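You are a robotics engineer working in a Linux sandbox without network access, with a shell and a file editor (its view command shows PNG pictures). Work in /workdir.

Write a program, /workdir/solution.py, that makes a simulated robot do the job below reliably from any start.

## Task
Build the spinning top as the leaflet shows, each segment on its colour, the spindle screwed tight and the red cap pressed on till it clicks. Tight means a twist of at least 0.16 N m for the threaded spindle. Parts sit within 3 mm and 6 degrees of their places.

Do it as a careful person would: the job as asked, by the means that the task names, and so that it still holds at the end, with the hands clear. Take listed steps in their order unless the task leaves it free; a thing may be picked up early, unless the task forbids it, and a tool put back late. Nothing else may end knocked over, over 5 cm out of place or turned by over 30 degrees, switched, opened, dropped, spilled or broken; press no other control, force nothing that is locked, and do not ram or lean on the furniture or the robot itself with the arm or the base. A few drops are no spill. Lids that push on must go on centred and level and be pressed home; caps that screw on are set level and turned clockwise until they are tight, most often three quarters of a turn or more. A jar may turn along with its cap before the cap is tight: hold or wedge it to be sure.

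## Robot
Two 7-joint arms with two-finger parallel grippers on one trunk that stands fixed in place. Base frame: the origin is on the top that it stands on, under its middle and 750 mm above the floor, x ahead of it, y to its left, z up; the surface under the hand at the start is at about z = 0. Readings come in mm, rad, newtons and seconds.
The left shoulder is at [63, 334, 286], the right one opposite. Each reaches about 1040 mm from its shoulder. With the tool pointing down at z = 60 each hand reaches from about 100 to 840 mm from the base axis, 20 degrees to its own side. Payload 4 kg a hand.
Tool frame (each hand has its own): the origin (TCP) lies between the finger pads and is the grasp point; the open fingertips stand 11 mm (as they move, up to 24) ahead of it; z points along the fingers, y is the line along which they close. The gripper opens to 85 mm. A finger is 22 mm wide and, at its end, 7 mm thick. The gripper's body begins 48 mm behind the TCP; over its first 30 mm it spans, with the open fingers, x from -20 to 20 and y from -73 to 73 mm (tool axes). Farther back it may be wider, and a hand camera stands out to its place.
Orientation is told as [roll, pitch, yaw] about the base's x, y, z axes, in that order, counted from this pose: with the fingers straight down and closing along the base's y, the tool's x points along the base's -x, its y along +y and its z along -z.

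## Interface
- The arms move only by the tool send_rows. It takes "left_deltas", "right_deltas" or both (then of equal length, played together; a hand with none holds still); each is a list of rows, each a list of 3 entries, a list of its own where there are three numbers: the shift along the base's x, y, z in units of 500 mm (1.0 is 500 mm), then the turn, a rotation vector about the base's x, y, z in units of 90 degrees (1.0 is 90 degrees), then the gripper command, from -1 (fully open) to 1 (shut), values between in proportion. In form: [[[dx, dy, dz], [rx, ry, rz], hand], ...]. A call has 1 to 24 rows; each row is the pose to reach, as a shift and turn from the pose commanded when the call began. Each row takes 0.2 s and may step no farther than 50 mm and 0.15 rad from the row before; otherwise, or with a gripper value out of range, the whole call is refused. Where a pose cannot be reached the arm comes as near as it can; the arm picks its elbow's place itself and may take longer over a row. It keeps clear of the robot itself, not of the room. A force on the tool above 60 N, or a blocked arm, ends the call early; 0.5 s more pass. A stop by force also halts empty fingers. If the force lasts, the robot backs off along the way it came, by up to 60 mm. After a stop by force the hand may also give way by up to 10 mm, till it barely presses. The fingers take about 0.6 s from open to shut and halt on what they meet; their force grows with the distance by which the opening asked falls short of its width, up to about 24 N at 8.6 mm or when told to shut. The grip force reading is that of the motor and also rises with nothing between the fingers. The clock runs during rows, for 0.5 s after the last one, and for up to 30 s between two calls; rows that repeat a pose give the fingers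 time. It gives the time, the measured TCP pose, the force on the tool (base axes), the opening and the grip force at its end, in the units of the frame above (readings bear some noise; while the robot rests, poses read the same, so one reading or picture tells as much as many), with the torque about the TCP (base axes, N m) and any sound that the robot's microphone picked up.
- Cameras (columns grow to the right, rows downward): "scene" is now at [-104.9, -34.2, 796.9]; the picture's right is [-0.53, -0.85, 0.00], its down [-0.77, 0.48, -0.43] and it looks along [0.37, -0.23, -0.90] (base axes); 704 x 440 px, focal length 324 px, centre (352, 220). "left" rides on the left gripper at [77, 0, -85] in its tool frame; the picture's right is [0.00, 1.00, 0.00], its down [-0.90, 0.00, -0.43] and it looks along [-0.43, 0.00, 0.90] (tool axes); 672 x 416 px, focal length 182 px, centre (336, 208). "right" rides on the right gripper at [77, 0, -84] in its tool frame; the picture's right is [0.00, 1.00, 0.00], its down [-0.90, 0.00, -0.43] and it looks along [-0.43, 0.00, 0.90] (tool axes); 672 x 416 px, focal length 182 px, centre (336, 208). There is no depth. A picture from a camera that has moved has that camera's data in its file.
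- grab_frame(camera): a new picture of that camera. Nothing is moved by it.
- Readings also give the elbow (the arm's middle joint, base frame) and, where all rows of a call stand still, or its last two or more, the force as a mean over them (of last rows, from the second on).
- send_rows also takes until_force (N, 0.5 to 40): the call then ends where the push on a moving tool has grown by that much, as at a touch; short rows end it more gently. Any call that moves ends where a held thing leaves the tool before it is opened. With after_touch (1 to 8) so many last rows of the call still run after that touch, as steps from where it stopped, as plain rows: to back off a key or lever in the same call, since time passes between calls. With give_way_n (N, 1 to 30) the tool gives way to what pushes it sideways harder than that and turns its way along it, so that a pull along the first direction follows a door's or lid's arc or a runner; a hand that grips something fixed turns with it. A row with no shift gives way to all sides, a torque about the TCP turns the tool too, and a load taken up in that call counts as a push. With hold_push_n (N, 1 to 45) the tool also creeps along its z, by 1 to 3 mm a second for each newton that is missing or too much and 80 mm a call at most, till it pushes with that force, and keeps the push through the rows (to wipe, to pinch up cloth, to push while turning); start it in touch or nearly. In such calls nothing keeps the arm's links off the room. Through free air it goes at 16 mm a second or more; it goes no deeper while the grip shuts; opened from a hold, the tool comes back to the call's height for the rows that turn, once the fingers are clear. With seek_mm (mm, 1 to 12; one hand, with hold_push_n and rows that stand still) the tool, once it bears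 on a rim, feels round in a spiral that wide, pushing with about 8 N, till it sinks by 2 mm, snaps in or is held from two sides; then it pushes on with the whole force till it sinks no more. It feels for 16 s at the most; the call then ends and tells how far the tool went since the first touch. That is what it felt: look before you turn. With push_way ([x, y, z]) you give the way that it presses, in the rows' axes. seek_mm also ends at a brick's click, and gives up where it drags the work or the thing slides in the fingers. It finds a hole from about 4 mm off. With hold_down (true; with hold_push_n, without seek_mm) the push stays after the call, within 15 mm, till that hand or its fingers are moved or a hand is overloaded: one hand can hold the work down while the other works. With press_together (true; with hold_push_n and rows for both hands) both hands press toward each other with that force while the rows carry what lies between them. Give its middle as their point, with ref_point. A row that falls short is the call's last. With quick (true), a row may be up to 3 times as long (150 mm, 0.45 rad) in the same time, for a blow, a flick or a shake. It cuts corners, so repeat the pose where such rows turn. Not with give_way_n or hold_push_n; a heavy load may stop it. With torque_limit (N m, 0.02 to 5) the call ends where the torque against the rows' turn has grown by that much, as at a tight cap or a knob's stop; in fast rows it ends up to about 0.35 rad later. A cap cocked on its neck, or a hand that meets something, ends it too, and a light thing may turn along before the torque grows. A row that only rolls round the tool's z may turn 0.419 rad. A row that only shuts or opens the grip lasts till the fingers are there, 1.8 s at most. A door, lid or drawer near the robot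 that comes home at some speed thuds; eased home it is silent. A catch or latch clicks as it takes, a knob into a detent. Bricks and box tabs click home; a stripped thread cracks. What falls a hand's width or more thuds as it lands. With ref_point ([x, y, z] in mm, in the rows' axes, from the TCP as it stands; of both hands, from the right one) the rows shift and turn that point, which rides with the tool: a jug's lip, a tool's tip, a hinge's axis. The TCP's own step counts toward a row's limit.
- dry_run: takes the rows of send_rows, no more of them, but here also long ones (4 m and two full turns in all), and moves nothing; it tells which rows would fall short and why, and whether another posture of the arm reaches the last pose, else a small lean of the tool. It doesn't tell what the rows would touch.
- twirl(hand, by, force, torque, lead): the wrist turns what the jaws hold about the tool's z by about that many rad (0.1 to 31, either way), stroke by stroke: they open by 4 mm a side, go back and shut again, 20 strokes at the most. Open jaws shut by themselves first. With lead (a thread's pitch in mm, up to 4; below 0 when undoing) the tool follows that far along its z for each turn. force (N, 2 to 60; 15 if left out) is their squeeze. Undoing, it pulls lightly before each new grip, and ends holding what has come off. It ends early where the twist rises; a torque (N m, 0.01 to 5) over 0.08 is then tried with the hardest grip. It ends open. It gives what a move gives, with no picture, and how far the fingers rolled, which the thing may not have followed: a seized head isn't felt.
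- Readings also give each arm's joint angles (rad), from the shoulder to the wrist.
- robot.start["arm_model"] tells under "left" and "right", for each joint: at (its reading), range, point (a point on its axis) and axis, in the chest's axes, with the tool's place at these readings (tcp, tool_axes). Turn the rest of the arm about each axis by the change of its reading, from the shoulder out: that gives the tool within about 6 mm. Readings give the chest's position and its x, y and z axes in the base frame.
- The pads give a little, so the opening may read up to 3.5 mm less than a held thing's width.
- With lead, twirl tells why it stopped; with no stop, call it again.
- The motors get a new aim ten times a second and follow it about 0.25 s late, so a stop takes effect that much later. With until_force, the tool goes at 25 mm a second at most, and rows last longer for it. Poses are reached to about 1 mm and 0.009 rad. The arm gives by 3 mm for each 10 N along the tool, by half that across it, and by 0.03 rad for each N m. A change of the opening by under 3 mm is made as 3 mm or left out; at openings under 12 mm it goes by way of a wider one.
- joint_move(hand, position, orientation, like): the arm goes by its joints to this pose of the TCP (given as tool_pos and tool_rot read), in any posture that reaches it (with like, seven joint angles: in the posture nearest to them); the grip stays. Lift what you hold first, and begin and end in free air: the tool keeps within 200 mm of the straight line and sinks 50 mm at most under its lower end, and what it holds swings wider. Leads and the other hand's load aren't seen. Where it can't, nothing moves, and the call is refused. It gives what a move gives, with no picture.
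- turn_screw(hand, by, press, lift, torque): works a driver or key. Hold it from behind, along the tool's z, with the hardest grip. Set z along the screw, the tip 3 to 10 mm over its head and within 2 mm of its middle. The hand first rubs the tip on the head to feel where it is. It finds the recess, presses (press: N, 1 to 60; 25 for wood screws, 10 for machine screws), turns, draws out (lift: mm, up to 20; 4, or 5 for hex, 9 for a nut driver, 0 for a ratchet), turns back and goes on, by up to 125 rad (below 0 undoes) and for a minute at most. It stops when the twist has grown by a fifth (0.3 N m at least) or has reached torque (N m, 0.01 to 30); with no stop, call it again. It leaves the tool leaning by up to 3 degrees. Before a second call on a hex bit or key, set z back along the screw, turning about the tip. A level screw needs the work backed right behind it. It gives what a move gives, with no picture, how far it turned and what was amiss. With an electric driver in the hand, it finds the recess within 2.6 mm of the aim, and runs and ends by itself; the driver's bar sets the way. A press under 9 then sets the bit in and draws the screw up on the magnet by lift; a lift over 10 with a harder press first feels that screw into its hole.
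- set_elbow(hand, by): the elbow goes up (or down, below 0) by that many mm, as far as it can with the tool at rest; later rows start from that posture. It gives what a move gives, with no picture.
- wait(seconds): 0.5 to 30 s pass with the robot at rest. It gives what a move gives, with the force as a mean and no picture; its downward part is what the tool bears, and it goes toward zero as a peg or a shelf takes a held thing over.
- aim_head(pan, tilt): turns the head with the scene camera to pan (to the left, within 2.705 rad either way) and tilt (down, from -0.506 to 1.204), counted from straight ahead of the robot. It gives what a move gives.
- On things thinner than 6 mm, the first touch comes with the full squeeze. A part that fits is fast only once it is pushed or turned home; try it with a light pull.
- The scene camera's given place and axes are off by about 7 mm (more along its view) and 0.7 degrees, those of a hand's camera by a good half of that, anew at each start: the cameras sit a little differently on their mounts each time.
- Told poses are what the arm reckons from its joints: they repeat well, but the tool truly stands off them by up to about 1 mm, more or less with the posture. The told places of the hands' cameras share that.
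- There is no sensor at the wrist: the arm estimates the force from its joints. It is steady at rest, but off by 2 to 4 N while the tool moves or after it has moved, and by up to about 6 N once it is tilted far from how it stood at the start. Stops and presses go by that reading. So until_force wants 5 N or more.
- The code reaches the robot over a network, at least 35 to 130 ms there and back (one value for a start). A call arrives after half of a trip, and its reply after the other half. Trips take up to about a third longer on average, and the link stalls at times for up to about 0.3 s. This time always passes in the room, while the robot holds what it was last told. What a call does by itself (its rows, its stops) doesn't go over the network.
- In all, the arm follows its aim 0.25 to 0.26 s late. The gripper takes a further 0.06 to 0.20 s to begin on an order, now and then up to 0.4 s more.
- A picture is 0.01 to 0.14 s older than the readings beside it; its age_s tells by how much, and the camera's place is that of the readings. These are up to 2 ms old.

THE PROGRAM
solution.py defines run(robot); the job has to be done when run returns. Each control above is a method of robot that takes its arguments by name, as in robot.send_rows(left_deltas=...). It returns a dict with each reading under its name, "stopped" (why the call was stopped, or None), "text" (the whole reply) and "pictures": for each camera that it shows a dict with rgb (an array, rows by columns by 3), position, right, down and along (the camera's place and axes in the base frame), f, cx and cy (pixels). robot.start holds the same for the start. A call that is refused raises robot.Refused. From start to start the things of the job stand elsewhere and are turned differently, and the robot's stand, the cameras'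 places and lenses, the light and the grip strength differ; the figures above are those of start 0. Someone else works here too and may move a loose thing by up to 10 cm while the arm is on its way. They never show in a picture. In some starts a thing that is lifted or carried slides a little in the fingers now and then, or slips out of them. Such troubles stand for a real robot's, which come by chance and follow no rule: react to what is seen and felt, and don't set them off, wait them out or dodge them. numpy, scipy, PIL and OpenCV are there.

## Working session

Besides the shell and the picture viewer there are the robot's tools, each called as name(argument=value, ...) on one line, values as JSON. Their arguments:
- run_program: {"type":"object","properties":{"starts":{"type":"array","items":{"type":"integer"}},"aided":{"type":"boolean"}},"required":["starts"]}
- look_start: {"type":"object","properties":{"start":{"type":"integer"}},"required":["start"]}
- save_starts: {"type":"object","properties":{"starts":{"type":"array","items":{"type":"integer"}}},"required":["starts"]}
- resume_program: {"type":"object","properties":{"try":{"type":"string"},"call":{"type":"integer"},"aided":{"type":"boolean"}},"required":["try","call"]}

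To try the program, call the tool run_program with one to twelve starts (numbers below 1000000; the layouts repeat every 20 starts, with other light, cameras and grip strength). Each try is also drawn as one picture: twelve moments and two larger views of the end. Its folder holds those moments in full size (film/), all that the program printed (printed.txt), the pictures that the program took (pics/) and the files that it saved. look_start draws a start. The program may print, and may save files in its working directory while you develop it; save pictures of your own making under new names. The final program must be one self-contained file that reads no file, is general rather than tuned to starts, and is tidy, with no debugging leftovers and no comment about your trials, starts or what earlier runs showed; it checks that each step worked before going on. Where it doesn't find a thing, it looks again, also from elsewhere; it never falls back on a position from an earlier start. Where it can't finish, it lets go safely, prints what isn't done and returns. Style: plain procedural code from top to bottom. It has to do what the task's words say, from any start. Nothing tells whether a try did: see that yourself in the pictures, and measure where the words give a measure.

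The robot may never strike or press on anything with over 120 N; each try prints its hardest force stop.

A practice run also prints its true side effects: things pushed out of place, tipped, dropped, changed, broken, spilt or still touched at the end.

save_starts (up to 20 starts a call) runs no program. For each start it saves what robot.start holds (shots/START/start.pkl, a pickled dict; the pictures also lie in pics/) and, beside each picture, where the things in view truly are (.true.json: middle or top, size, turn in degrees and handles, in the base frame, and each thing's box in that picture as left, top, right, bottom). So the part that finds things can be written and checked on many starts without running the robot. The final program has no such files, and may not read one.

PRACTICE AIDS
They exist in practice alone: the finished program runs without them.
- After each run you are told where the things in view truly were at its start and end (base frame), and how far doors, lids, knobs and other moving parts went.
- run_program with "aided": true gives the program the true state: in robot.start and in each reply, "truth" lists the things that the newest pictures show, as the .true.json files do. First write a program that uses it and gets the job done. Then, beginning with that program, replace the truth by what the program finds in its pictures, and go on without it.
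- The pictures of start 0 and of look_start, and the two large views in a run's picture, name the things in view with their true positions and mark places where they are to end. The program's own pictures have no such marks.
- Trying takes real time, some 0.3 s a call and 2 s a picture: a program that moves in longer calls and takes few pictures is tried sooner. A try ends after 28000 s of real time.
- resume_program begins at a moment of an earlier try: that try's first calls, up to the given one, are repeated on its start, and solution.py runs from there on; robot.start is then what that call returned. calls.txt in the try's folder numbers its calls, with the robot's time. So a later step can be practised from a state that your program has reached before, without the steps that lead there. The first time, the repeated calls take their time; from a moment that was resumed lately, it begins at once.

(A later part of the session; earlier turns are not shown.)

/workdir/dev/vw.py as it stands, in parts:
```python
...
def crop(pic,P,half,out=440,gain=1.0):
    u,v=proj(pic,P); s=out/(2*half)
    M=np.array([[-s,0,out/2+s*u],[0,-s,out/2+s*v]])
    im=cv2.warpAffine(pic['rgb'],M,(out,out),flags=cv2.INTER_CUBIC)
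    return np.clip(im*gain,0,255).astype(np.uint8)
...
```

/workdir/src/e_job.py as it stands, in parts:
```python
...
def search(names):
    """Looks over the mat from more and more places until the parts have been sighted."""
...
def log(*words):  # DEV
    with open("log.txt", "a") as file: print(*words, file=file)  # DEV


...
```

```bash
cd /workdir; python3 - <<'E'
from PIL import Image
import numpy as np
ims=[Image.open('runs/028_start11/pics/%s_right.png'%n).convert('RGB').crop((216,130,456,370)).resize((480,480),Image.BICUBIC) for n in ('264','275','277')]
Image.fromarray(np.clip(np.hstack([np.array(i) for i in ims])*1.3,0,255).astype('uint8')).save('tmp/a.png')
E
python3 - <<'E'
import glob,re
for r in sorted(glob.glob('/workdir/runs/02[1-8]_*')):
    try: L=open(r+'/log.txt').read().splitlines()
    except OSError: continue
    g=[l.split()[2] for l in L if l.startswith('  gripped')]
    out=[]
    for l in L:
        if l.startswith('  twirl'):
            m=re.search(r'twirl (.*?) (-?[\d.]+) \[([^\]]*)\]',l); t=re.findall(r'\((-?[\d.]+), ([\d.]+)\)',l)
            out.append('%s %s z%s b%s'%(m.group(1)[4:9],m.group(2),m.group(3).split()[2],t[-1] if t else ''))
    if out: print(r.split('/')[-1],g[0],' | '.join(out[2:]).replace("'",""))
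E
```

```text
021_start0 23.3 twist 5.8 z132.6 b(-93.0, 63.0) | twist 0.3 z132.9 b(-94.0, 63.0)
021_start3 25.0 twist 5.1 z134.1 b(-91.0, 62.0) | twist 0.0 z133.5 b(-93.0, 63.0)
021_start7 24.9 twist 5.5 z132.7 b(-94.0, 63.0) | twist 0.0 z132.3 b(-89.0, 62.0)
022_start20 29.0 twist 5.4 z133.9 b(-93.0, 63.0) | twist 0.0 z133.3 b(-93.0, 63.0)
022_start21 21.4 twist 4.0 z131.6 b(-94.0, 63.0) | twist 0.0 z132.5 b(-91.0, 62.0)
022_start22 31.9 twist 4.4 z133.4 b(-92.0, 63.0) | twist 0.3 z132.7 b(-92.0, 63.0)
022_start23 29.2 twist 5.0 z133.4 b(-93.0, 63.0) | twist 0.0 z134.4 b(-92.0, 63.0)
022_start24 21.9 twist 4.5 z133.5 b(-92.0, 63.0) | twist 8.4 z136.4 b(-94.0, 63.0)
022_start25 33.7 twist 5.4 z134.1 b(-90.0, 62.0) | twist 0.0 z134.2 b(-90.0, 62.0)
022_start26 32.6 twist 4.5 z134.3 b(-90.0, 62.0) | twist 0.0 z133.9 b(-90.0, 62.0)
022_start27 28.7 twist 5.8 z133.4 b(-93.0, 63.0) | twist 0.0 z133.3 b(-90.0, 62.0)
022_start28 42.7 twist 5.7 z134.7 b(-90.0, 62.0) | twist 0.0 z134. b(-90.0, 62.0)
022_start29 34.6 twist 4.4 z133.4 b(-92.0, 63.0) | twist 0.0 z134. b(-91.0, 62.0)
022_start30 23.3 twist 5.5 z132.3 b(-92.0, 62.0) | twist 0.7 z132.1 b(-94.0, 63.0)
022_start31 34.3 twist 3.9 z132.5 b(-92.0, 63.0) | twist 0.0 z132.3 b(-92.0, 62.0)
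026_start13 22.7 twist 4.1 z133.7 b(-92.0, 63.0) | twist 0.4 z133.7 b(-92.0, 62.0)
026_start21 21.6 twist 3.7 z131.9 b(-94.0, 63.0) | twist 0.0 z132.5 b(-92.0, 63.0)
026_start29 34.9 twist 4.4 z133. b(-92.0, 63.0) | twist 0.0 z132.9 b(-93.0, 63.0)
026_start31 34.7 twist 3.9 z132.8 b(-92.0, 62.0) | twist 0.1 z133.3 b(-93.0, 63.0)
027_start32 29.0 twist 4.4 z132. b(-92.0, 62.0) | twist 0.0 z133.1 b(-93.0, 63.0)
027_start33 27.2 twist 3.8 z133. b(-93.0, 63.0) | twist 0.0 z132.2 b(-93.0, 63.0)
027_start34 39.5 twist 5.0 z133.2 b(-91.0, 62.0) | twist 0.0 z132.9 b(-93.0, 63.0)
027_start35 42.9 twist 5.4 z133.9 b(-92.0, 63.0) | twist 0.0 z133.8 b(-93.0, 63.0)
027_start36 29.2 twist 4.4 z132.6 b(-91.0, 62.0) | twist 0.3 z133. b(-92.0, 63.0)
027_start38 37.2 twist 3.8 z132.7 b(-91.0, 62.0) | twist 0.0 z133.9 b(-93.0, 63.0)
027_start39 19.6 twist 4.7 z132.2 b(-94.0, 63.0) | twist 0.0 z132.8 b(-92.0, 62.0)
027_start40 40.3 twist 5.3 z131.9 b(-93.0, 63.0) | twist 0.0 z133.2 b(-92.0, 63.0)
027_start41 19.8 twist 3.9 z132.6 b(-92.0, 62.0) | twist 0.0 z133.2 b(-91.0, 62.0)
027_start42 27.2 twist 4.4 z132.7 b(-93.0, 63.0) | twist 0.3 z133.5 b(-91.0, 62.0)
027_start43 30.8 twist 5.7 z132.9 b(-92.0, 63.0) | twist 0.0 z132.5 b(-93.0, 63.0)
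028_start10 26.6 twist 5.5 z132.8 b(-91.0, 62.0) | twist 0.0 z132.9 b(-90.0, 62.0)
028_start11 20.4 grip  5.4 z139.1 b(-87.0, 74.0) | twist 0.4 z134.1 b(-90.0, 62.0) | twist 0.5 z132.9 b(-94.0, 63.0)
028_start5 22.4 twist 5.6 z133.4 b(-94.0, 63.0) | twist 0.4 z132.6 b(-92.0, 62.0)
```

View /workdir/tmp/a.png

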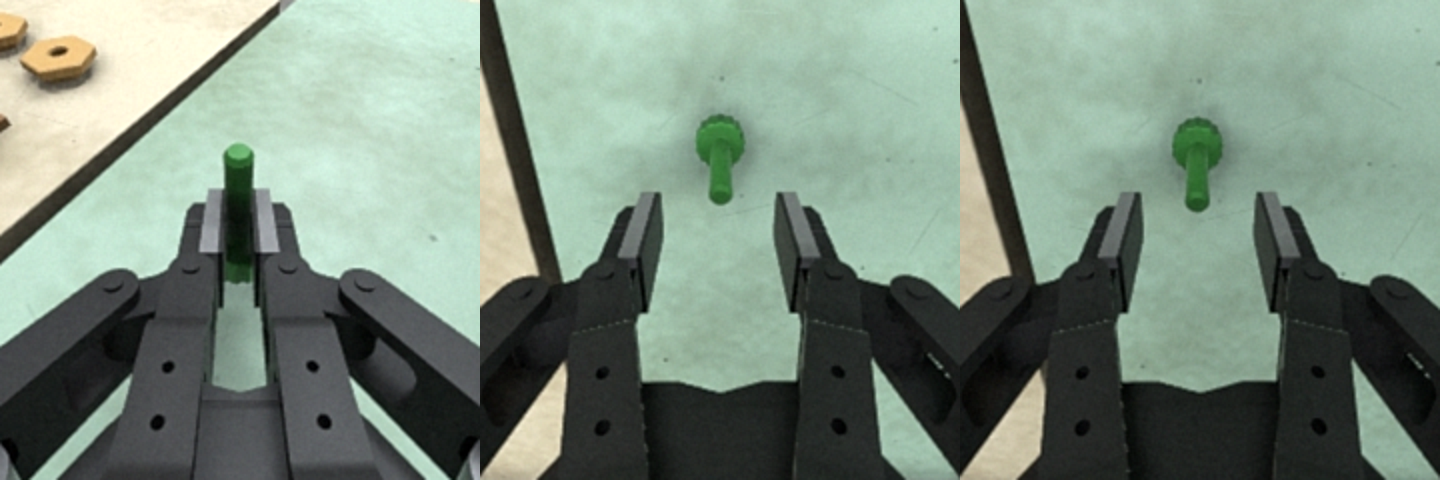

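```bash
cd /workdir; python3 - <<'E'
from PIL import Image
import numpy as np
ims=[Image.open('runs/028_start11/pics/%s_right.png'%n).convert('RGB').crop((216,100,456,340)).resize((420,420),Image.BICUBIC) for n in ('298','308','315')]
Image.fromarray(np.clip(np.hstack([np.array(i) for i in ims])*1.3,0,255).astype('uint8')).save('tmp/a.png')
E
grep "    >" runs/022_start24/log.txt | grep twirl; grep "  twirl" runs/022_start24/log.txt
```

```text
    > twirl [('fingers rolled', 16.93), ('strokes', 6)] 733.2
    > twirl [('fingers rolled', 16.93), ('strokes', 6)] 811.2
    > twirl [('fingers rolled', 4.538), ('strokes', 3)] 846.5
    > twirl [('fingers rolled', 8.447), ('strokes', 5)] 911.8
  twirl None 16.9 [242.6  109.   137.4   -2.01   0.01] [-0.075, 0.929, -1.646, 2.232, 1.009, 1.25, 3.063] [(-35.0, 142.0), (-94.0, 63.0)]
  twirl None 16.9 [242.7  109.2  135.2   -2.02  -0.  ] [-0.079, 0.942, -1.651, 2.241, 1.025, 1.248, 3.058] [(76.0, 139.0), (-94.0, 63.0)]
  twirl the twist at the wrist rose to the torque asked for 4.5 [242.8  110.2  133.5   -1.61   0.  ] [-0.086, 0.799, -1.517, 2.239, 0.942, 1.094, 2.78] [(-163.0, 137.0), (-92.0, 63.0)]
  twirl the twist at the wrist rose to the torque asked for 8.4 [242.7  109.8  136.4    0.7   -0.01] [0.14, 0.374, -0.929, 2.239, 0.464, 0.726, 1.051] [(-168.0, 138.0), (-94.0, 63.0)]
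```

View /workdir/tmp/a.png

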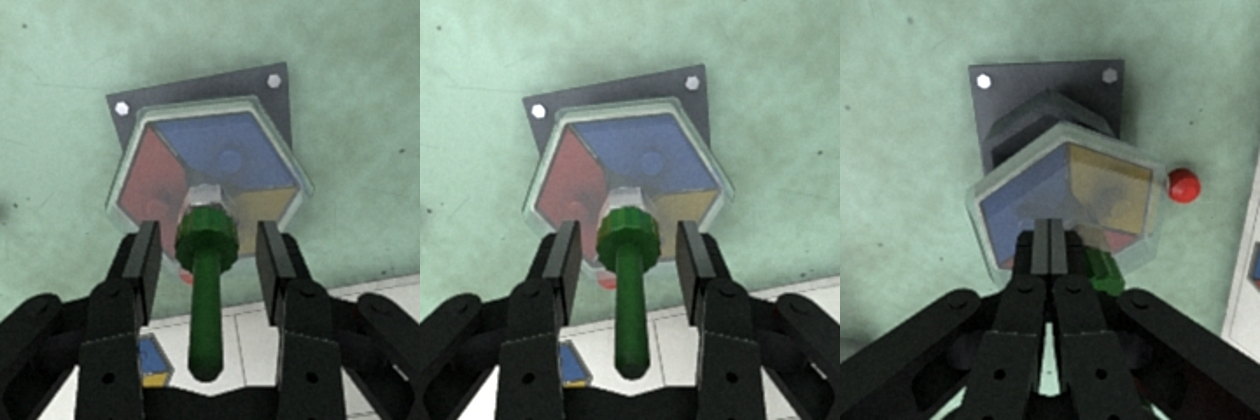

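```bash
cd /workdir; cat > dev/exp_tw.py <<'E'
import numpy as np
from scipy.spatial.transform import Rotation as Ro
HAND="right"
def run(robot):
    r=robot.start; p0=np.array(r[HAND+"_tool_pos"]); y0=r[HAND+"_tool_rot"][2]
    print(p0,y0)
    def show(tag,r):
        t=robot.grab_frame(camera=HAND)["truth"]; s=[x for x in t if "spindle" in x["name"]][0]; b=[x for x in t if "body" in x["name"]][0]
        print(tag,str(r["stopped"])[:45],r.get("fingers rolled"),r.get("strokes"),np.round(np.array(r[HAND+"_tool_pos"])-p0,1),"w",r[HAND+"_grip_width"],"rel",(s["yaw"]-b["yaw"])%360,"body",b["yaw"],b["centre"][2],b["tilt"],r["clock"])
    def back(r):
        d=p0-r[HAND+"_tool_pos"]; a=(y0-r[HAND+"_tool_rot"][2]-1.3+np.pi)%(2*np.pi)-np.pi+1.3; n=int(abs(a)/0.3)+1
        g=1-2*r[HAND+"_grip_width"]/85
        return robot.send_rows(**{HAND+"_deltas":[[(d*k/n/500).tolist(),[0,0,float(a*k/n/(np.pi/2))],g] for k in range(1,n+1)]})
    show("start",dict(r,stopped=None))
    r=robot.twirl(hand=HAND,by=31.0,force=20.0,torque=0.08,lead=1.25); show("down",r); print(r["text"][:400])
    for k in range(8):
        r=back(r)
        r=robot.twirl(hand=HAND,by=0.6,force=60.0,torque=0.25,lead=1.25); show("short",r)
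E
cp dev/exp_tw.py solution.py
```

```text
(no output)
```

resume_program(try="028_start11", call=274, aided=true)

```text
start 11: the program ran to its end; ended at 643 s after 27 calls; force stops 0; side effects: none; picture: runs/029_start11/film.png
truly, at the start (base frame, mm): ballast weight middle [389.0, -21.0, 13.0], turned 178.0 degrees; colour segment middle [203.0, 286.0, 10.0], turned -56.0 degrees; colour segment middle [211.0, 130.0, 10.0], turned -167.0 degrees; colour segment middle [306.0, 61.0, 10.0], turned 171.0 degrees; dome lid middle [48.0, -180.0, 18.0], turned 140.0 degrees; grip sleeve middle [309.0, -280.0, 19.0], turned -6.0 degrees; threaded spindle middle [372.0, -342.0, 10.0], turned -106.0 degrees; end cap middle [395.0, -121.0, 11.0], turned -117.0 degrees; leaflet middle [547.0, -87.0, 133.0], turned -86.0 degrees; spinning top body middle [293.0, -90.0, 62.0], turned -90.0 degrees
truly, at the end (base frame, mm): ballast weight middle [292.0, -90.0, 69.0], turned -148.0 degrees; colour segment middle [291.0, -119.0, 75.0], turned -94.0 degrees; colour segment middle [320.0, -76.0, 75.0], turned 25.0 degrees; colour segment middle [269.0, -72.0, 75.0], turned 145.0 degrees; dome lid middle [293.0, -90.0, 87.0], turned -95.0 degrees; grip sleeve middle [309.0, -280.0, 19.0], turned -6.0 degrees; threaded spindle middle [293.0, -90.0, 138.0], turned -107.0 degrees; end cap middle [395.0, -121.0, 11.0], turned -117.0 degrees; spinning top body middle [293.0, -90.0, 63.0], turned -95.0 degrees; leaflet middle [547.0, -87.0, 133.0], turned -86.0 degrees
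[292.7 -89.9 132.7] -2.108
start None None None [0. 0. 0.] w 40.6 rel 233.0 body -95.0 63.0 0 549.1
down the twist at the wrist rose to the torque ask 3.875 3 [ 0.4  0.1 -1.1] w 40.6 rel 0.0 body -89.0 62.0 0 568.0
clock: 568.0
left_tool_pos: [345.1, 399.6, 380.4]
left_tool_rot: [-0.002, -0.002, -2.911]
left_force: [-0.5, 0.3, 1.9]
left_mean force: [-0.53, 0.45, 1.86]
left_wrist_torque: [-0.31, 0.05, 0.24]
left_grip_width: 41.6
left_gripper_force: 0.1
left_joint angles: [-0.065, -0.052, 0.166, 1.676, 0.01, 1.52, 0.0]
left_elbow: [39.0, 334.0, 705.9]
right_tool_pos: [293.1, -89.8, 131.6]
right_tool_rot: [0.00
short None 0.593 2 [0.1 0.3 0.1] w 40.6 rel 351.0 body -95.0 63.0 0 586.3
short None 0.593 1 [-0.4 -0.2 -0.6] w 40.0 rel 350.0 body -95.0 63.0 0 594.5
short None 0.593 1 [ 0.2 -0.3  0.1] w 40.0 rel 350.0 body -95.0 63.0 0 602.8
short None 0.593 1 [0.6 0.  0.4] w 40.0 rel 350.0 body -95.0 63.0 0 611.0
short None 0.593 1 [ 0.2 -0.3  0. ] w 40.0 rel 349.0 body -95.0 63.0 0 618.8
short None 0.593 1 [ 1.1  0.1 -0.8] w 40.0 rel 349.0 body -95.0 63.0 0 627.0
short None 0.593 1 [0.4 0.1 0.3] w 40.0 rel 349.0 body -95.0 63.0 0 635.1
short None 0.593 1 [-0.6 -0.3 -0.1] w 40.0 rel 348.0 body -95.0 63.0 0 643.4
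```

```bash
cd /workdir; cat > dev/tight.py <<'E'
import glob,re,sys,numpy as np
rows=[]
for r in sorted(glob.glob('/workdir/runs/0*_*')):
    if int(r.split('/')[-1][:3])<int(sys.argv[1]): continue
    try: L=open(r+'/log.txt').read().replace('np.float64','').splitlines()
    except OSError: continue
    tw=[i for i,l in enumerate(L) if l.startswith('  twirl')]
    if not tw: continue
    pre=L[:tw[0]]
    g=float([l.split()[2] for l in pre if l.startswith('  gripped')][-1])
    hold=[l for l in pre if l.startswith('  hold')][-1]
    m=re.search(r"'TRUE', \[[^\]]*\], [\d.]+, (-?[\d.]+)\)",hold)
    if not m: continue
    plan=[l for l in pre if l.startswith('plan')][-1].split(); hg=eval(' '.join(plan[6:]))[3]
    ty=float(re.search(r"\], (-?[\d.]+), \d+\)",[l for l in pre if l.startswith('  closer')][-1]).group(1))
    hs=float(re.search(r'\[([^\]]*)\]',[l for l in pre if l.startswith('  start')][-1]).group(1).split()[3])
    y0=ty+np.degrees(hs-hg)+90
    rel=[]
    for i in tw:
        t=re.findall(r'\((-?[\d.]+), ([\d.]+)\)',L[i]); rel.append(float(t[0][0])-float(t[1][0]) if len(t)==2 else np.nan)
    rows.append((g,r.split('/')[-1],round(y0%360),[round((y0-x)%360) for x in rel],round(rel[-1]%360)))
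for x in sorted(rows): print(*x)
E
python3 dev/tight.py 21
```

```text
19.7 027_start39 148 [308, 119, 19, 20] 128
19.9 027_start41 188 [245, 134, 17, 19] 169
21.2 028_start11 6 [245, 133, 17, 17, 17] 349
22.0 022_start21 187 [246, 135, 19, 22] 165
22.1 022_start24 306 [247, 136, 17, 20] 286
22.2 026_start13 152 [234, 123, 7, 9] 143
22.2 026_start21 169 [243, 131, 16, 19] 150
22.8 028_start5 125 [220, 76, 18, 18] 107
23.8 022_start30 238 [218, 75, 18, 20] 218
24.0 021_start0 34 [206, 55, 19, 19] 15
24.7 021_start3 164 [220, 78, 22, 22] 142
25.4 021_start7 196 [219, 79, 20, 22] 174
26.5 028_start10 194 [219, 79, 22, 22] 172
26.6 027_start42 162 [238, 115, 22, 22] 140
27.4 027_start33 155 [244, 133, 18, 21] 134
28.8 022_start20 33 [208, 57, 18, 23] 10
28.8 022_start27 176 [207, 53, 18, 20] 156
28.8 027_start36 164 [235, 113, 22, 22] 142
29.3 027_start32 153 [238, 115, 21, 24] 129
30.2 022_start23 152 [220, 78, 19, 24] 128
30.4 027_start43 152 [218, 77, 22, 22] 130
31.6 022_start22 57 [249, 128, 22, 23] 34
32.9 022_start26 154 [308, 107, 23, 27] 127
33.9 022_start25 66 [220, 78, 24, 27] 39
34.6 022_start31 145 [246, 135, 21, 22] 123
34.8 022_start29 178 [239, 116, 22, 26] 152
34.8 026_start29 152 [237, 116, 21, 24] 128
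35.2 026_start31 151 [228, 116, 1, 3] 148
37.1 027_start38 154 [247, 133, 24, 25] 129
39.7 027_start34 161 [217, 75, 25, 30] 131
40.6 027_start40 34 [207, 56, 22, 25] 9
42.4 027_start35 123 [208, 58, 23, 24] 99
43.0 022_start28 186 [207, 55, 23, 25] 161
```

```bash
cd /workdir; cat > dev/exp_tw.py <<'E'
import numpy as np
HAND="right"; Y0=6
def run(robot):
    r=robot.start; p0=np.array(r[HAND+"_tool_pos"]); y0=r[HAND+"_tool_rot"][2]
    def show(tag,r):
        t=robot.grab_frame(camera=HAND)["truth"]; s=[x for x in t if "spindle" in x["name"]][0]; b=[x for x in t if "body" in x["name"]][0]
        print(tag,"total",(Y0-s["yaw"]+b["yaw"])%360,"body",b["yaw"],b["centre"][2],r["clock"])
    def rows(rs,**k): return robot.send_rows(**{HAND+"_deltas":rs},**k)
    def back(r):
        d=p0-r[HAND+"_tool_pos"]; a=(y0-r[HAND+"_tool_rot"][2]-1.3+np.pi)%(2*np.pi)-np.pi+1.3; n=int(abs(a)/0.3)+1
        return rows([[(d*k/n/500).tolist(),[0,0,float(a*k/n/(np.pi/2))],0.1] for k in range(1,n+1)])
    r=robot.twirl(hand=HAND,by=31.0,force=20.0,torque=0.08,lead=1.25); show("down",r)
    Z=[0,0,0]
    for a in (4,6,8,10,12,14,16,18,20,23,26,29,32,35,38,41,44,48):
        r=back(r); r=rows([[Z,Z,1.0]]); t0=r[HAND+"_wrist_torque"][2]; w0=r[HAND+"_grip_width"]
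        n=min(24,a//2); r=rows([[Z,[0,0,-a*k/n/90],1.0] for k in range(1,n+1)])
        t1=r[HAND+"_wrist_torque"][2]; w=r[HAND+"_grip_width"]; t1b=robot.wait(seconds=0.5)[HAND+"_wrist_torque"][2]
        r=rows([[Z,Z,0.1]]); t2=r[HAND+"_wrist_torque"][2]
        show("a %d w %.1f %.1f before %.3f held %.3f %.3f open %.3f diff %.3f"%(a,w0,w,t0,t1,t1b,t2,t1-t2),r)
E
cp dev/exp_tw.py solution.py; grep -n "twirl" runs/027_start35/calls.txt; grep "plan spindle" runs/027_start35/log.txt
```

```text
271:271 496.0 s twirl
277:277 569.1 s twirl
282:282 608.1 s twirl
285:285 623.6 s twirl
plan spindle right 180 -30 70 [245.68, 87.43, 28.71, 0.06, -0.52]
plan spindle right 45 0 fit [260.36, 69.52, 27.52, 0.26, 0.0]
```

resume_program(try="028_start11", call=274, aided=true)

```text
start 11: the program ran to its end; ended at 698 s after 110 calls; force stops 0; side effects: none; picture: runs/030_start11/film.png
truly, at the start (base frame, mm): ballast weight middle [389.0, -21.0, 13.0], turned 178.0 degrees; colour segment middle [203.0, 286.0, 10.0], turned -56.0 degrees; colour segment middle [211.0, 130.0, 10.0], turned -167.0 degrees; colour segment middle [306.0, 61.0, 10.0], turned 171.0 degrees; dome lid middle [48.0, -180.0, 18.0], turned 140.0 degrees; grip sleeve middle [309.0, -280.0, 19.0], turned -6.0 degrees; threaded spindle middle [372.0, -342.0, 10.0], turned -106.0 degrees; end cap middle [395.0, -121.0, 11.0], turned -117.0 degrees; leaflet middle [547.0, -87.0, 133.0], turned -86.0 degrees; spinning top body middle [293.0, -90.0, 62.0], turned -90.0 degrees
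truly, at the end (base frame, mm): ballast weight middle [293.0, -90.0, 69.0], turned -147.0 degrees; colour segment middle [291.0, -119.0, 75.0], turned -94.0 degrees; colour segment middle [320.0, -77.0, 75.0], turned 26.0 degrees; colour segment middle [269.0, -73.0, 75.0], turned 146.0 degrees; dome lid middle [293.0, -90.0, 87.0], turned -95.0 degrees; grip sleeve middle [309.0, -280.0, 19.0], turned -6.0 degrees; threaded spindle middle [293.0, -90.0, 138.0], turned -109.0 degrees; end cap middle [395.0, -121.0, 11.0], turned -117.0 degrees; spinning top body middle [293.0, -90.0, 63.0], turned -94.0 degrees; leaflet middle [547.0, -87.0, 133.0], turned -86.0 degrees
down total 4.0 body -91.0 62.0 567.7
a 4 w 26.2 26.2 before 0.100 held 0.050 -0.020 open -0.080 diff 0.130 total 7.0 body -91.0 62.0 574.8
a 6 w 26.9 26.2 before 0.050 held 0.100 0.030 open -0.080 diff 0.180 total 9.0 body -91.0 62.0 580.1
a 8 w 26.9 26.2 before -0.030 held 0.120 0.050 open 0.000 diff 0.120 total 10.0 body -92.0 63.0 585.9
a 10 w 26.9 26.2 before 0.140 held 0.100 0.040 open -0.030 diff 0.130 total 10.0 body -93.0 63.0 591.6
a 12 w 26.9 26.2 before -0.050 held 0.150 0.080 open -0.010 diff 0.160 total 11.0 body -94.0 63.0 597.2
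a 14 w 26.9 26.2 before -0.060 held 0.220 0.150 open 0.010 diff 0.210 total 11.0 body -95.0 63.0 603.1
a 16 w 26.9 26.2 before 0.060 held 0.140 0.070 open -0.070 diff 0.210 total 13.0 body -95.0 63.0 609.1
a 18 w 26.9 26.2 before -0.030 held 0.200 0.110 open 0.010 diff 0.190 total 13.0 body -95.0 63.0 615.4
a 20 w 26.9 26.9 before -0.040 held -0.080 -0.050 open -0.190 diff 0.110 total 15.0 body -94.0 63.0 622.2
a 23 w 26.9 26.9 before 0.020 held 0.210 0.110 open -0.010 diff 0.220 total 16.0 body -94.0 63.0 629.3
a 26 w 26.9 26.9 before 0.050 held 0.260 0.190 open 0.100 diff 0.160 total 17.0 body -94.0 63.0 636.7
a 29 w 26.9 26.9 before 0.100 held 0.130 0.090 open -0.010 diff 0.140 total 16.0 body -95.0 63.0 644.2
a 32 w 26.9 26.9 before -0.080 held 0.150 0.120 open 0.040 diff 0.110 total 18.0 body -94.0 63.0 652.4
a 35 w 26.9 26.9 before 0.040 held 0.070 0.070 open -0.020 diff 0.090 total 18.0 body -95.0 63.0 661.0
a 38 w 26.9 26.9 before -0.070 held 0.060 0.050 open -0.010 diff 0.070 total 18.0 body -95.0 63.0 669.6
a 41 w 26.2 26.9 before 0.030 held 0.070 0.060 open -0.020 diff 0.090 total 19.0 body -94.0 63.0 678.6
a 44 w 26.2 26.2 before -0.060 held 0.080 0.060 open -0.050 diff 0.130 total 20.0 body -94.0 63.0 687.9
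a 48 w 26.2 26.9 before -0.070 held 0.190 0.120 open 0.000 diff 0.190 total 21.0 body -94.0 63.0 697.6
```

```bash
cd /workdir && wc -l src/*.py && cat dev/build.sh && cat dev/ed.py && cat src/a_geometry.py
```

```text
  201 src/a_geometry.py
  472 src/b_vision.py
  374 src/c_plan.py
  166 src/d_motion.py
  627 src/e_job.py
 1840 total
#!/bin/bash
# dev/build.sh [final]
cd /workdir
for f in a_geometry b_vision c_plan d_motion e_job; do cat src/$f.py; [ $f != e_job ] && echo; done > tmp/all.py
if [ "$1" = final ]; then grep -v '# DEV$' tmp/all.py | cat -s | python3 -c "
import sys,re
s=sys.stdin.read()
s=re.sub(r'\n\n(def |class |# ---)',r'\n\n\n\1',s); s=re.sub(r'(# ---[^\n]*\n(?:#[^\n]*\n)*)\n\n',r'\1\n',s)
sys.stdout.write(s)" > solution.py; else cp tmp/all.py solution.py; fi
python3 -c "import ast;ast.parse(open('/workdir/solution.py').read())" && wc -l solution.py
def sub(p,a,b,cnt=1):
    p='/workdir/src/'+{'G':'a_geometry','V':'b_vision','P':'c_plan','M':'d_motion','J':'e_job'}[p]+'.py'
    s=open(p).read()
    assert a in s,(p,a)
    open(p,'w').write(s.replace(a,b,cnt))
def between(p,a,b,new):
    p='/workdir/src/'+{'G':'a_geometry','V':'b_vision','P':'c_plan','M':'d_motion','J':'e_job'}[p]+'.py'
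    s=open(p).read(); i=s.index(a); j=s.index(b,i) if b else len(s)
    open(p,'w').write(s[:i]+new+s[j:])
"""Builds the spinning top: ballast, three segments, lid, spindle, sleeve, cap.

Lengths are in mm, angles in rad. A frame is a 4 x 4 matrix in the base frame.
A part's own frame has its origin in the middle of its underside (under the
knob for a segment) and z along its axis.
"""
import cv2
import numpy as np
from scipy.spatial.transform import Rotation

PI = np.pi
HANDS = ("left", "right")
SIDE = {"left": 1.0, "right": -1.0}
FINGERS_DOWN = np.diag([-1.0, 1.0, -1.0])
UP = np.array([0.0, 0.0, 1.0])

SEGMENTS = ("red", "yellow", "blue")
ORDER = ("ballast",) + SEGMENTS + ("lid", "spindle", "sleeve", "cap")

# The body: its colour patches, counted anticlockwise from the red one, and its rim.
FLOOR_Z, RIM_Z, RIM_RADIUS, POST_Z = 64.3, 74.3, 51.85, 116.0
PATCH = np.array([[45.7, 0], [30.9, 21.65], [22.5, 16.9], [30.4, 0], [22.5, -16.9], [30.9, -21.65]])
SEGMENT_SEAT = 25.8
LEAFLET_WIDTH, LEAFLET_DEPTH, LEAFLET_HEIGHT = 420.0, 193.0, 265.0

# What the program knows: the robot, its last reading and all that it has seen.
job = {}


# ---------------------------------------------------------------- geometry

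def wrap(angle):
    return (angle + PI) % (2 * PI) - PI


def turn_z(angle):
    c, s = np.cos(angle), np.sin(angle)
    return np.array([[c, -s, 0], [s, c, 0], [0, 0, 1.0]])


def turn_y(angle):
    c, s = np.cos(angle), np.sin(angle)
    return np.array([[c, 0, s], [0, 1.0, 0], [-s, 0, c]])


def turn_by(vector):
    return cv2.Rodrigues(np.asarray(vector, float))[0]


def frame(position=(0, 0, 0), axes=np.eye(3)):
    result = np.eye(4)
    result[:3, :3], result[:3, 3] = axes, position
    return result


def apply(transform, points):
    return np.asarray(points, float) @ transform[:3, :3].T + transform[:3, 3]


def nudge(transform, change):
    """Shifts a frame by change[:3] and turns it about its origin by change[3:]."""
    return frame(transform[:3, 3] + change[:3], turn_by(change[3:6]) @ transform[:3, :3])


def bearing(vector):
    return np.arctan2(vector[1], vector[0])


def lean_of(transform):
    """Angle between a frame's z and the vertical."""
    return np.arccos(np.clip(transform[2, 2], -1, 1))


def ring(radius, z, corners=36):
    angle = np.arange(corners) * 2 * PI / corners
    return np.stack([radius * np.cos(angle), radius * np.sin(angle), np.full(corners, float(z))], 1)


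def lathe(*profile, corners=36):
    return np.vstack([ring(radius, z, corners) for radius, z in profile])


def level(outline, z):
    return np.c_[outline, np.full(len(outline), float(z))]


def box(xs, ys, zs):
    return np.array([[x, y, z] for x in xs for y in ys for z in zs], float)


def distance_to_line(points, a, b):
    along = np.clip((points - a) @ (b - a) / max((b - a) @ (b - a), 1e-9), 0, 1)
    return np.linalg.norm(points - a - along[..., None] * (b - a), axis=-1)


# Each part as a list of convex pieces.
SEGMENT_OUTLINE = np.array([[23.85, 0], [0, 41.2], [-14.55, 16], [-14.55, -16], [0, -41.2]])
SEGMENT_PLATE = np.vstack([level(SEGMENT_OUTLINE, 7.5), level(SEGMENT_OUTLINE, 2.1), level(0.85 * SEGMENT_OUTLINE, 0)])
SHAPE = {colour: [SEGMENT_PLATE, lathe((6, 7.5), (6, 20))] for colour in SEGMENTS}
SHAPE["ballast"] = [lathe((21, 0), (21.9, 1), (21.9, 5), (21, 6)), lathe((9, 6), (9, 25), (8.2, 26))]
SHAPE["lid"] = [lathe((57, 0), (57, 20), corners=6), lathe((14.2, 20), (14.2, 36), corners=6)]
SHAPE["spindle"] = [lathe((12, 0), (13.1, 1.1), (13.1, 15.5)), lathe((4.6, 15.5), (4.6, 64), (2.8, 66))]
SHAPE["sleeve"] = [lathe((10.3, 0), (11, 0.7), (11, 37.3), (10.3, 38))]
SHAPE["cap"] = [lathe((12, 0), (12.8, 1), (12.8, 13.7), (10.2, 17.5), (5.3, 20.8))]
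COLOUR = dict({colour: colour for colour in SEGMENTS},
              ballast="grey", lid="white", spindle="green", sleeve="orange", cap="red")

# How each part can rest on the table, in degrees: its lean and, for a segment, which edge is down.
RESTS = {colour: [(0, 0), (90, -30), (90, 30), (90, 180), (139, -30), (139, 30), (124, 180), (180, 0)]
         for colour in SEGMENTS}
RESTS.update(ballast=[(0, 0), (123, 0)], lid=[(0, 0)], spindle=[(100, 0), (0, 0)], sleeve=[(0, 0), (90, 0)],
             cap=[(0, 0), (90, 0), (146, 0), (180, 0)])


def resting(name, x, y, yaw, rest):
    """The frame of a part that rests on the table with its origin over x, y."""
    lean, spin = np.radians(rest)
    axes = turn_z(yaw) @ turn_y(lean) @ turn_z(spin)
    return frame((x, y, -(np.vstack(SHAPE[name]) @ axes[2]).min()), axes)


def height_of(name):
    return np.vstack(SHAPE[name])[:, 2].max()


def middle_of(name, place):
    return apply(place, (0, 0, height_of(name) / 2))


def every_rest(name, middle):
    """All the ways in which a round part may rest with its middle over a point."""
    rests = [resting(name, 0, 0, yaw, rest) for rest in RESTS[name]
             for yaw in np.arange(12 if rest[0] % 180 else 1) * PI / 6]
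    return [frame((middle - middle_of(name, rest)) * (1, 1, 0)) @ rest for rest in rests]


def lies(place):
    return lean_of(place) > 0.8


def shows_hole(name, place):
    """Whether a part lies with the hole in its underside turned up."""
    return name in ("ballast", "cap") and lean_of(place) > 2


def has_heading(name, place):
    """Whether a part looks different when it is turned about the vertical."""
    return name in SEGMENTS + ("lid",) or abs(place[2, 2]) < 0.98


def heading_of(place):
    """The way in which a part leans, or that of its x if it does not."""
    return bearing(place[:3, 2]) if abs(place[2, 2]) < 0.997 else bearing(place[:3, 1]) - PI / 2


def fingertip(opening):
    """How far the fingertips stand ahead of the tool's origin."""
    return np.sqrt(57.5 ** 2 - (opening / 2 - 5.6) ** 2) - 33.0


def tool_frame(hand):
    reading = job["reading"]
    axes = Rotation.from_euler("xyz", reading[hand + "_tool_rot"]).as_matrix() @ FINGERS_DOWN
    return frame(reading[hand + "_tool_pos"], axes)


def arm_points(hand):
    """A point on each joint's axis, as the arm stands now."""
    model, reading = job["arm model"][hand], job["reading"]
    link, points = frame(reading["chest position"], np.array(reading["chest axes"]).T), []
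    for point, axis, at, angle in zip(model["point"], model["axis"], model["at"],
                                      reading[hand + "_joint angles"]):
        points.append(apply(link, point))
        turn = turn_by(np.array(axis) * (angle - at))
        link = link @ frame(point - turn @ point, turn)
    return np.array(points)


def arm_capsules(hand):
    """The arm's base, links and hand as (end, end, radius)."""
    joints, tool = arm_points(hand), tool_frame(hand)
    return [(joints[0] * (1, 1, 0), joints[0], 50), (joints[0], joints[1], 62), (joints[1], joints[3], 68),
            (joints[3], joints[5], 60), (joints[5], apply(tool, (0, 0, -80)), 58),
            (apply(tool, (0, -50, -50)), apply(tool, (0, 50, -50)), 45),
            (apply(tool, (70, 0, -95)), apply(tool, (50, 0, -175)), 45)]


MAST = [(np.array([0.0, 0, 0]), np.array([0.0, 0, 35]), 52), (np.array([38.0, 0, 75]), np.array([-40.0, 0, 90]), 38),
        (np.array([-15.0, 0, 90]), np.array([-100.0, 0, 600]), 32)]


def leaflet_corners(place):
    """Foot, foot, top, top of the leaflet's face; place is x, y and yaw of its middle."""
    x, y = LEAFLET_DEPTH / 2, LEAFLET_WIDTH / 2
    corners = [[-x, -y, 0], [-x, y, 0], [x, y, LEAFLET_HEIGHT], [x, -y, LEAFLET_HEIGHT]]
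    return apply(frame((place[0], place[1], 0), turn_z(place[2])), corners)


def patch_points(index):
    return level(PATCH, FLOOR_Z) @ turn_z(index * 2 * PI / 3).T
```

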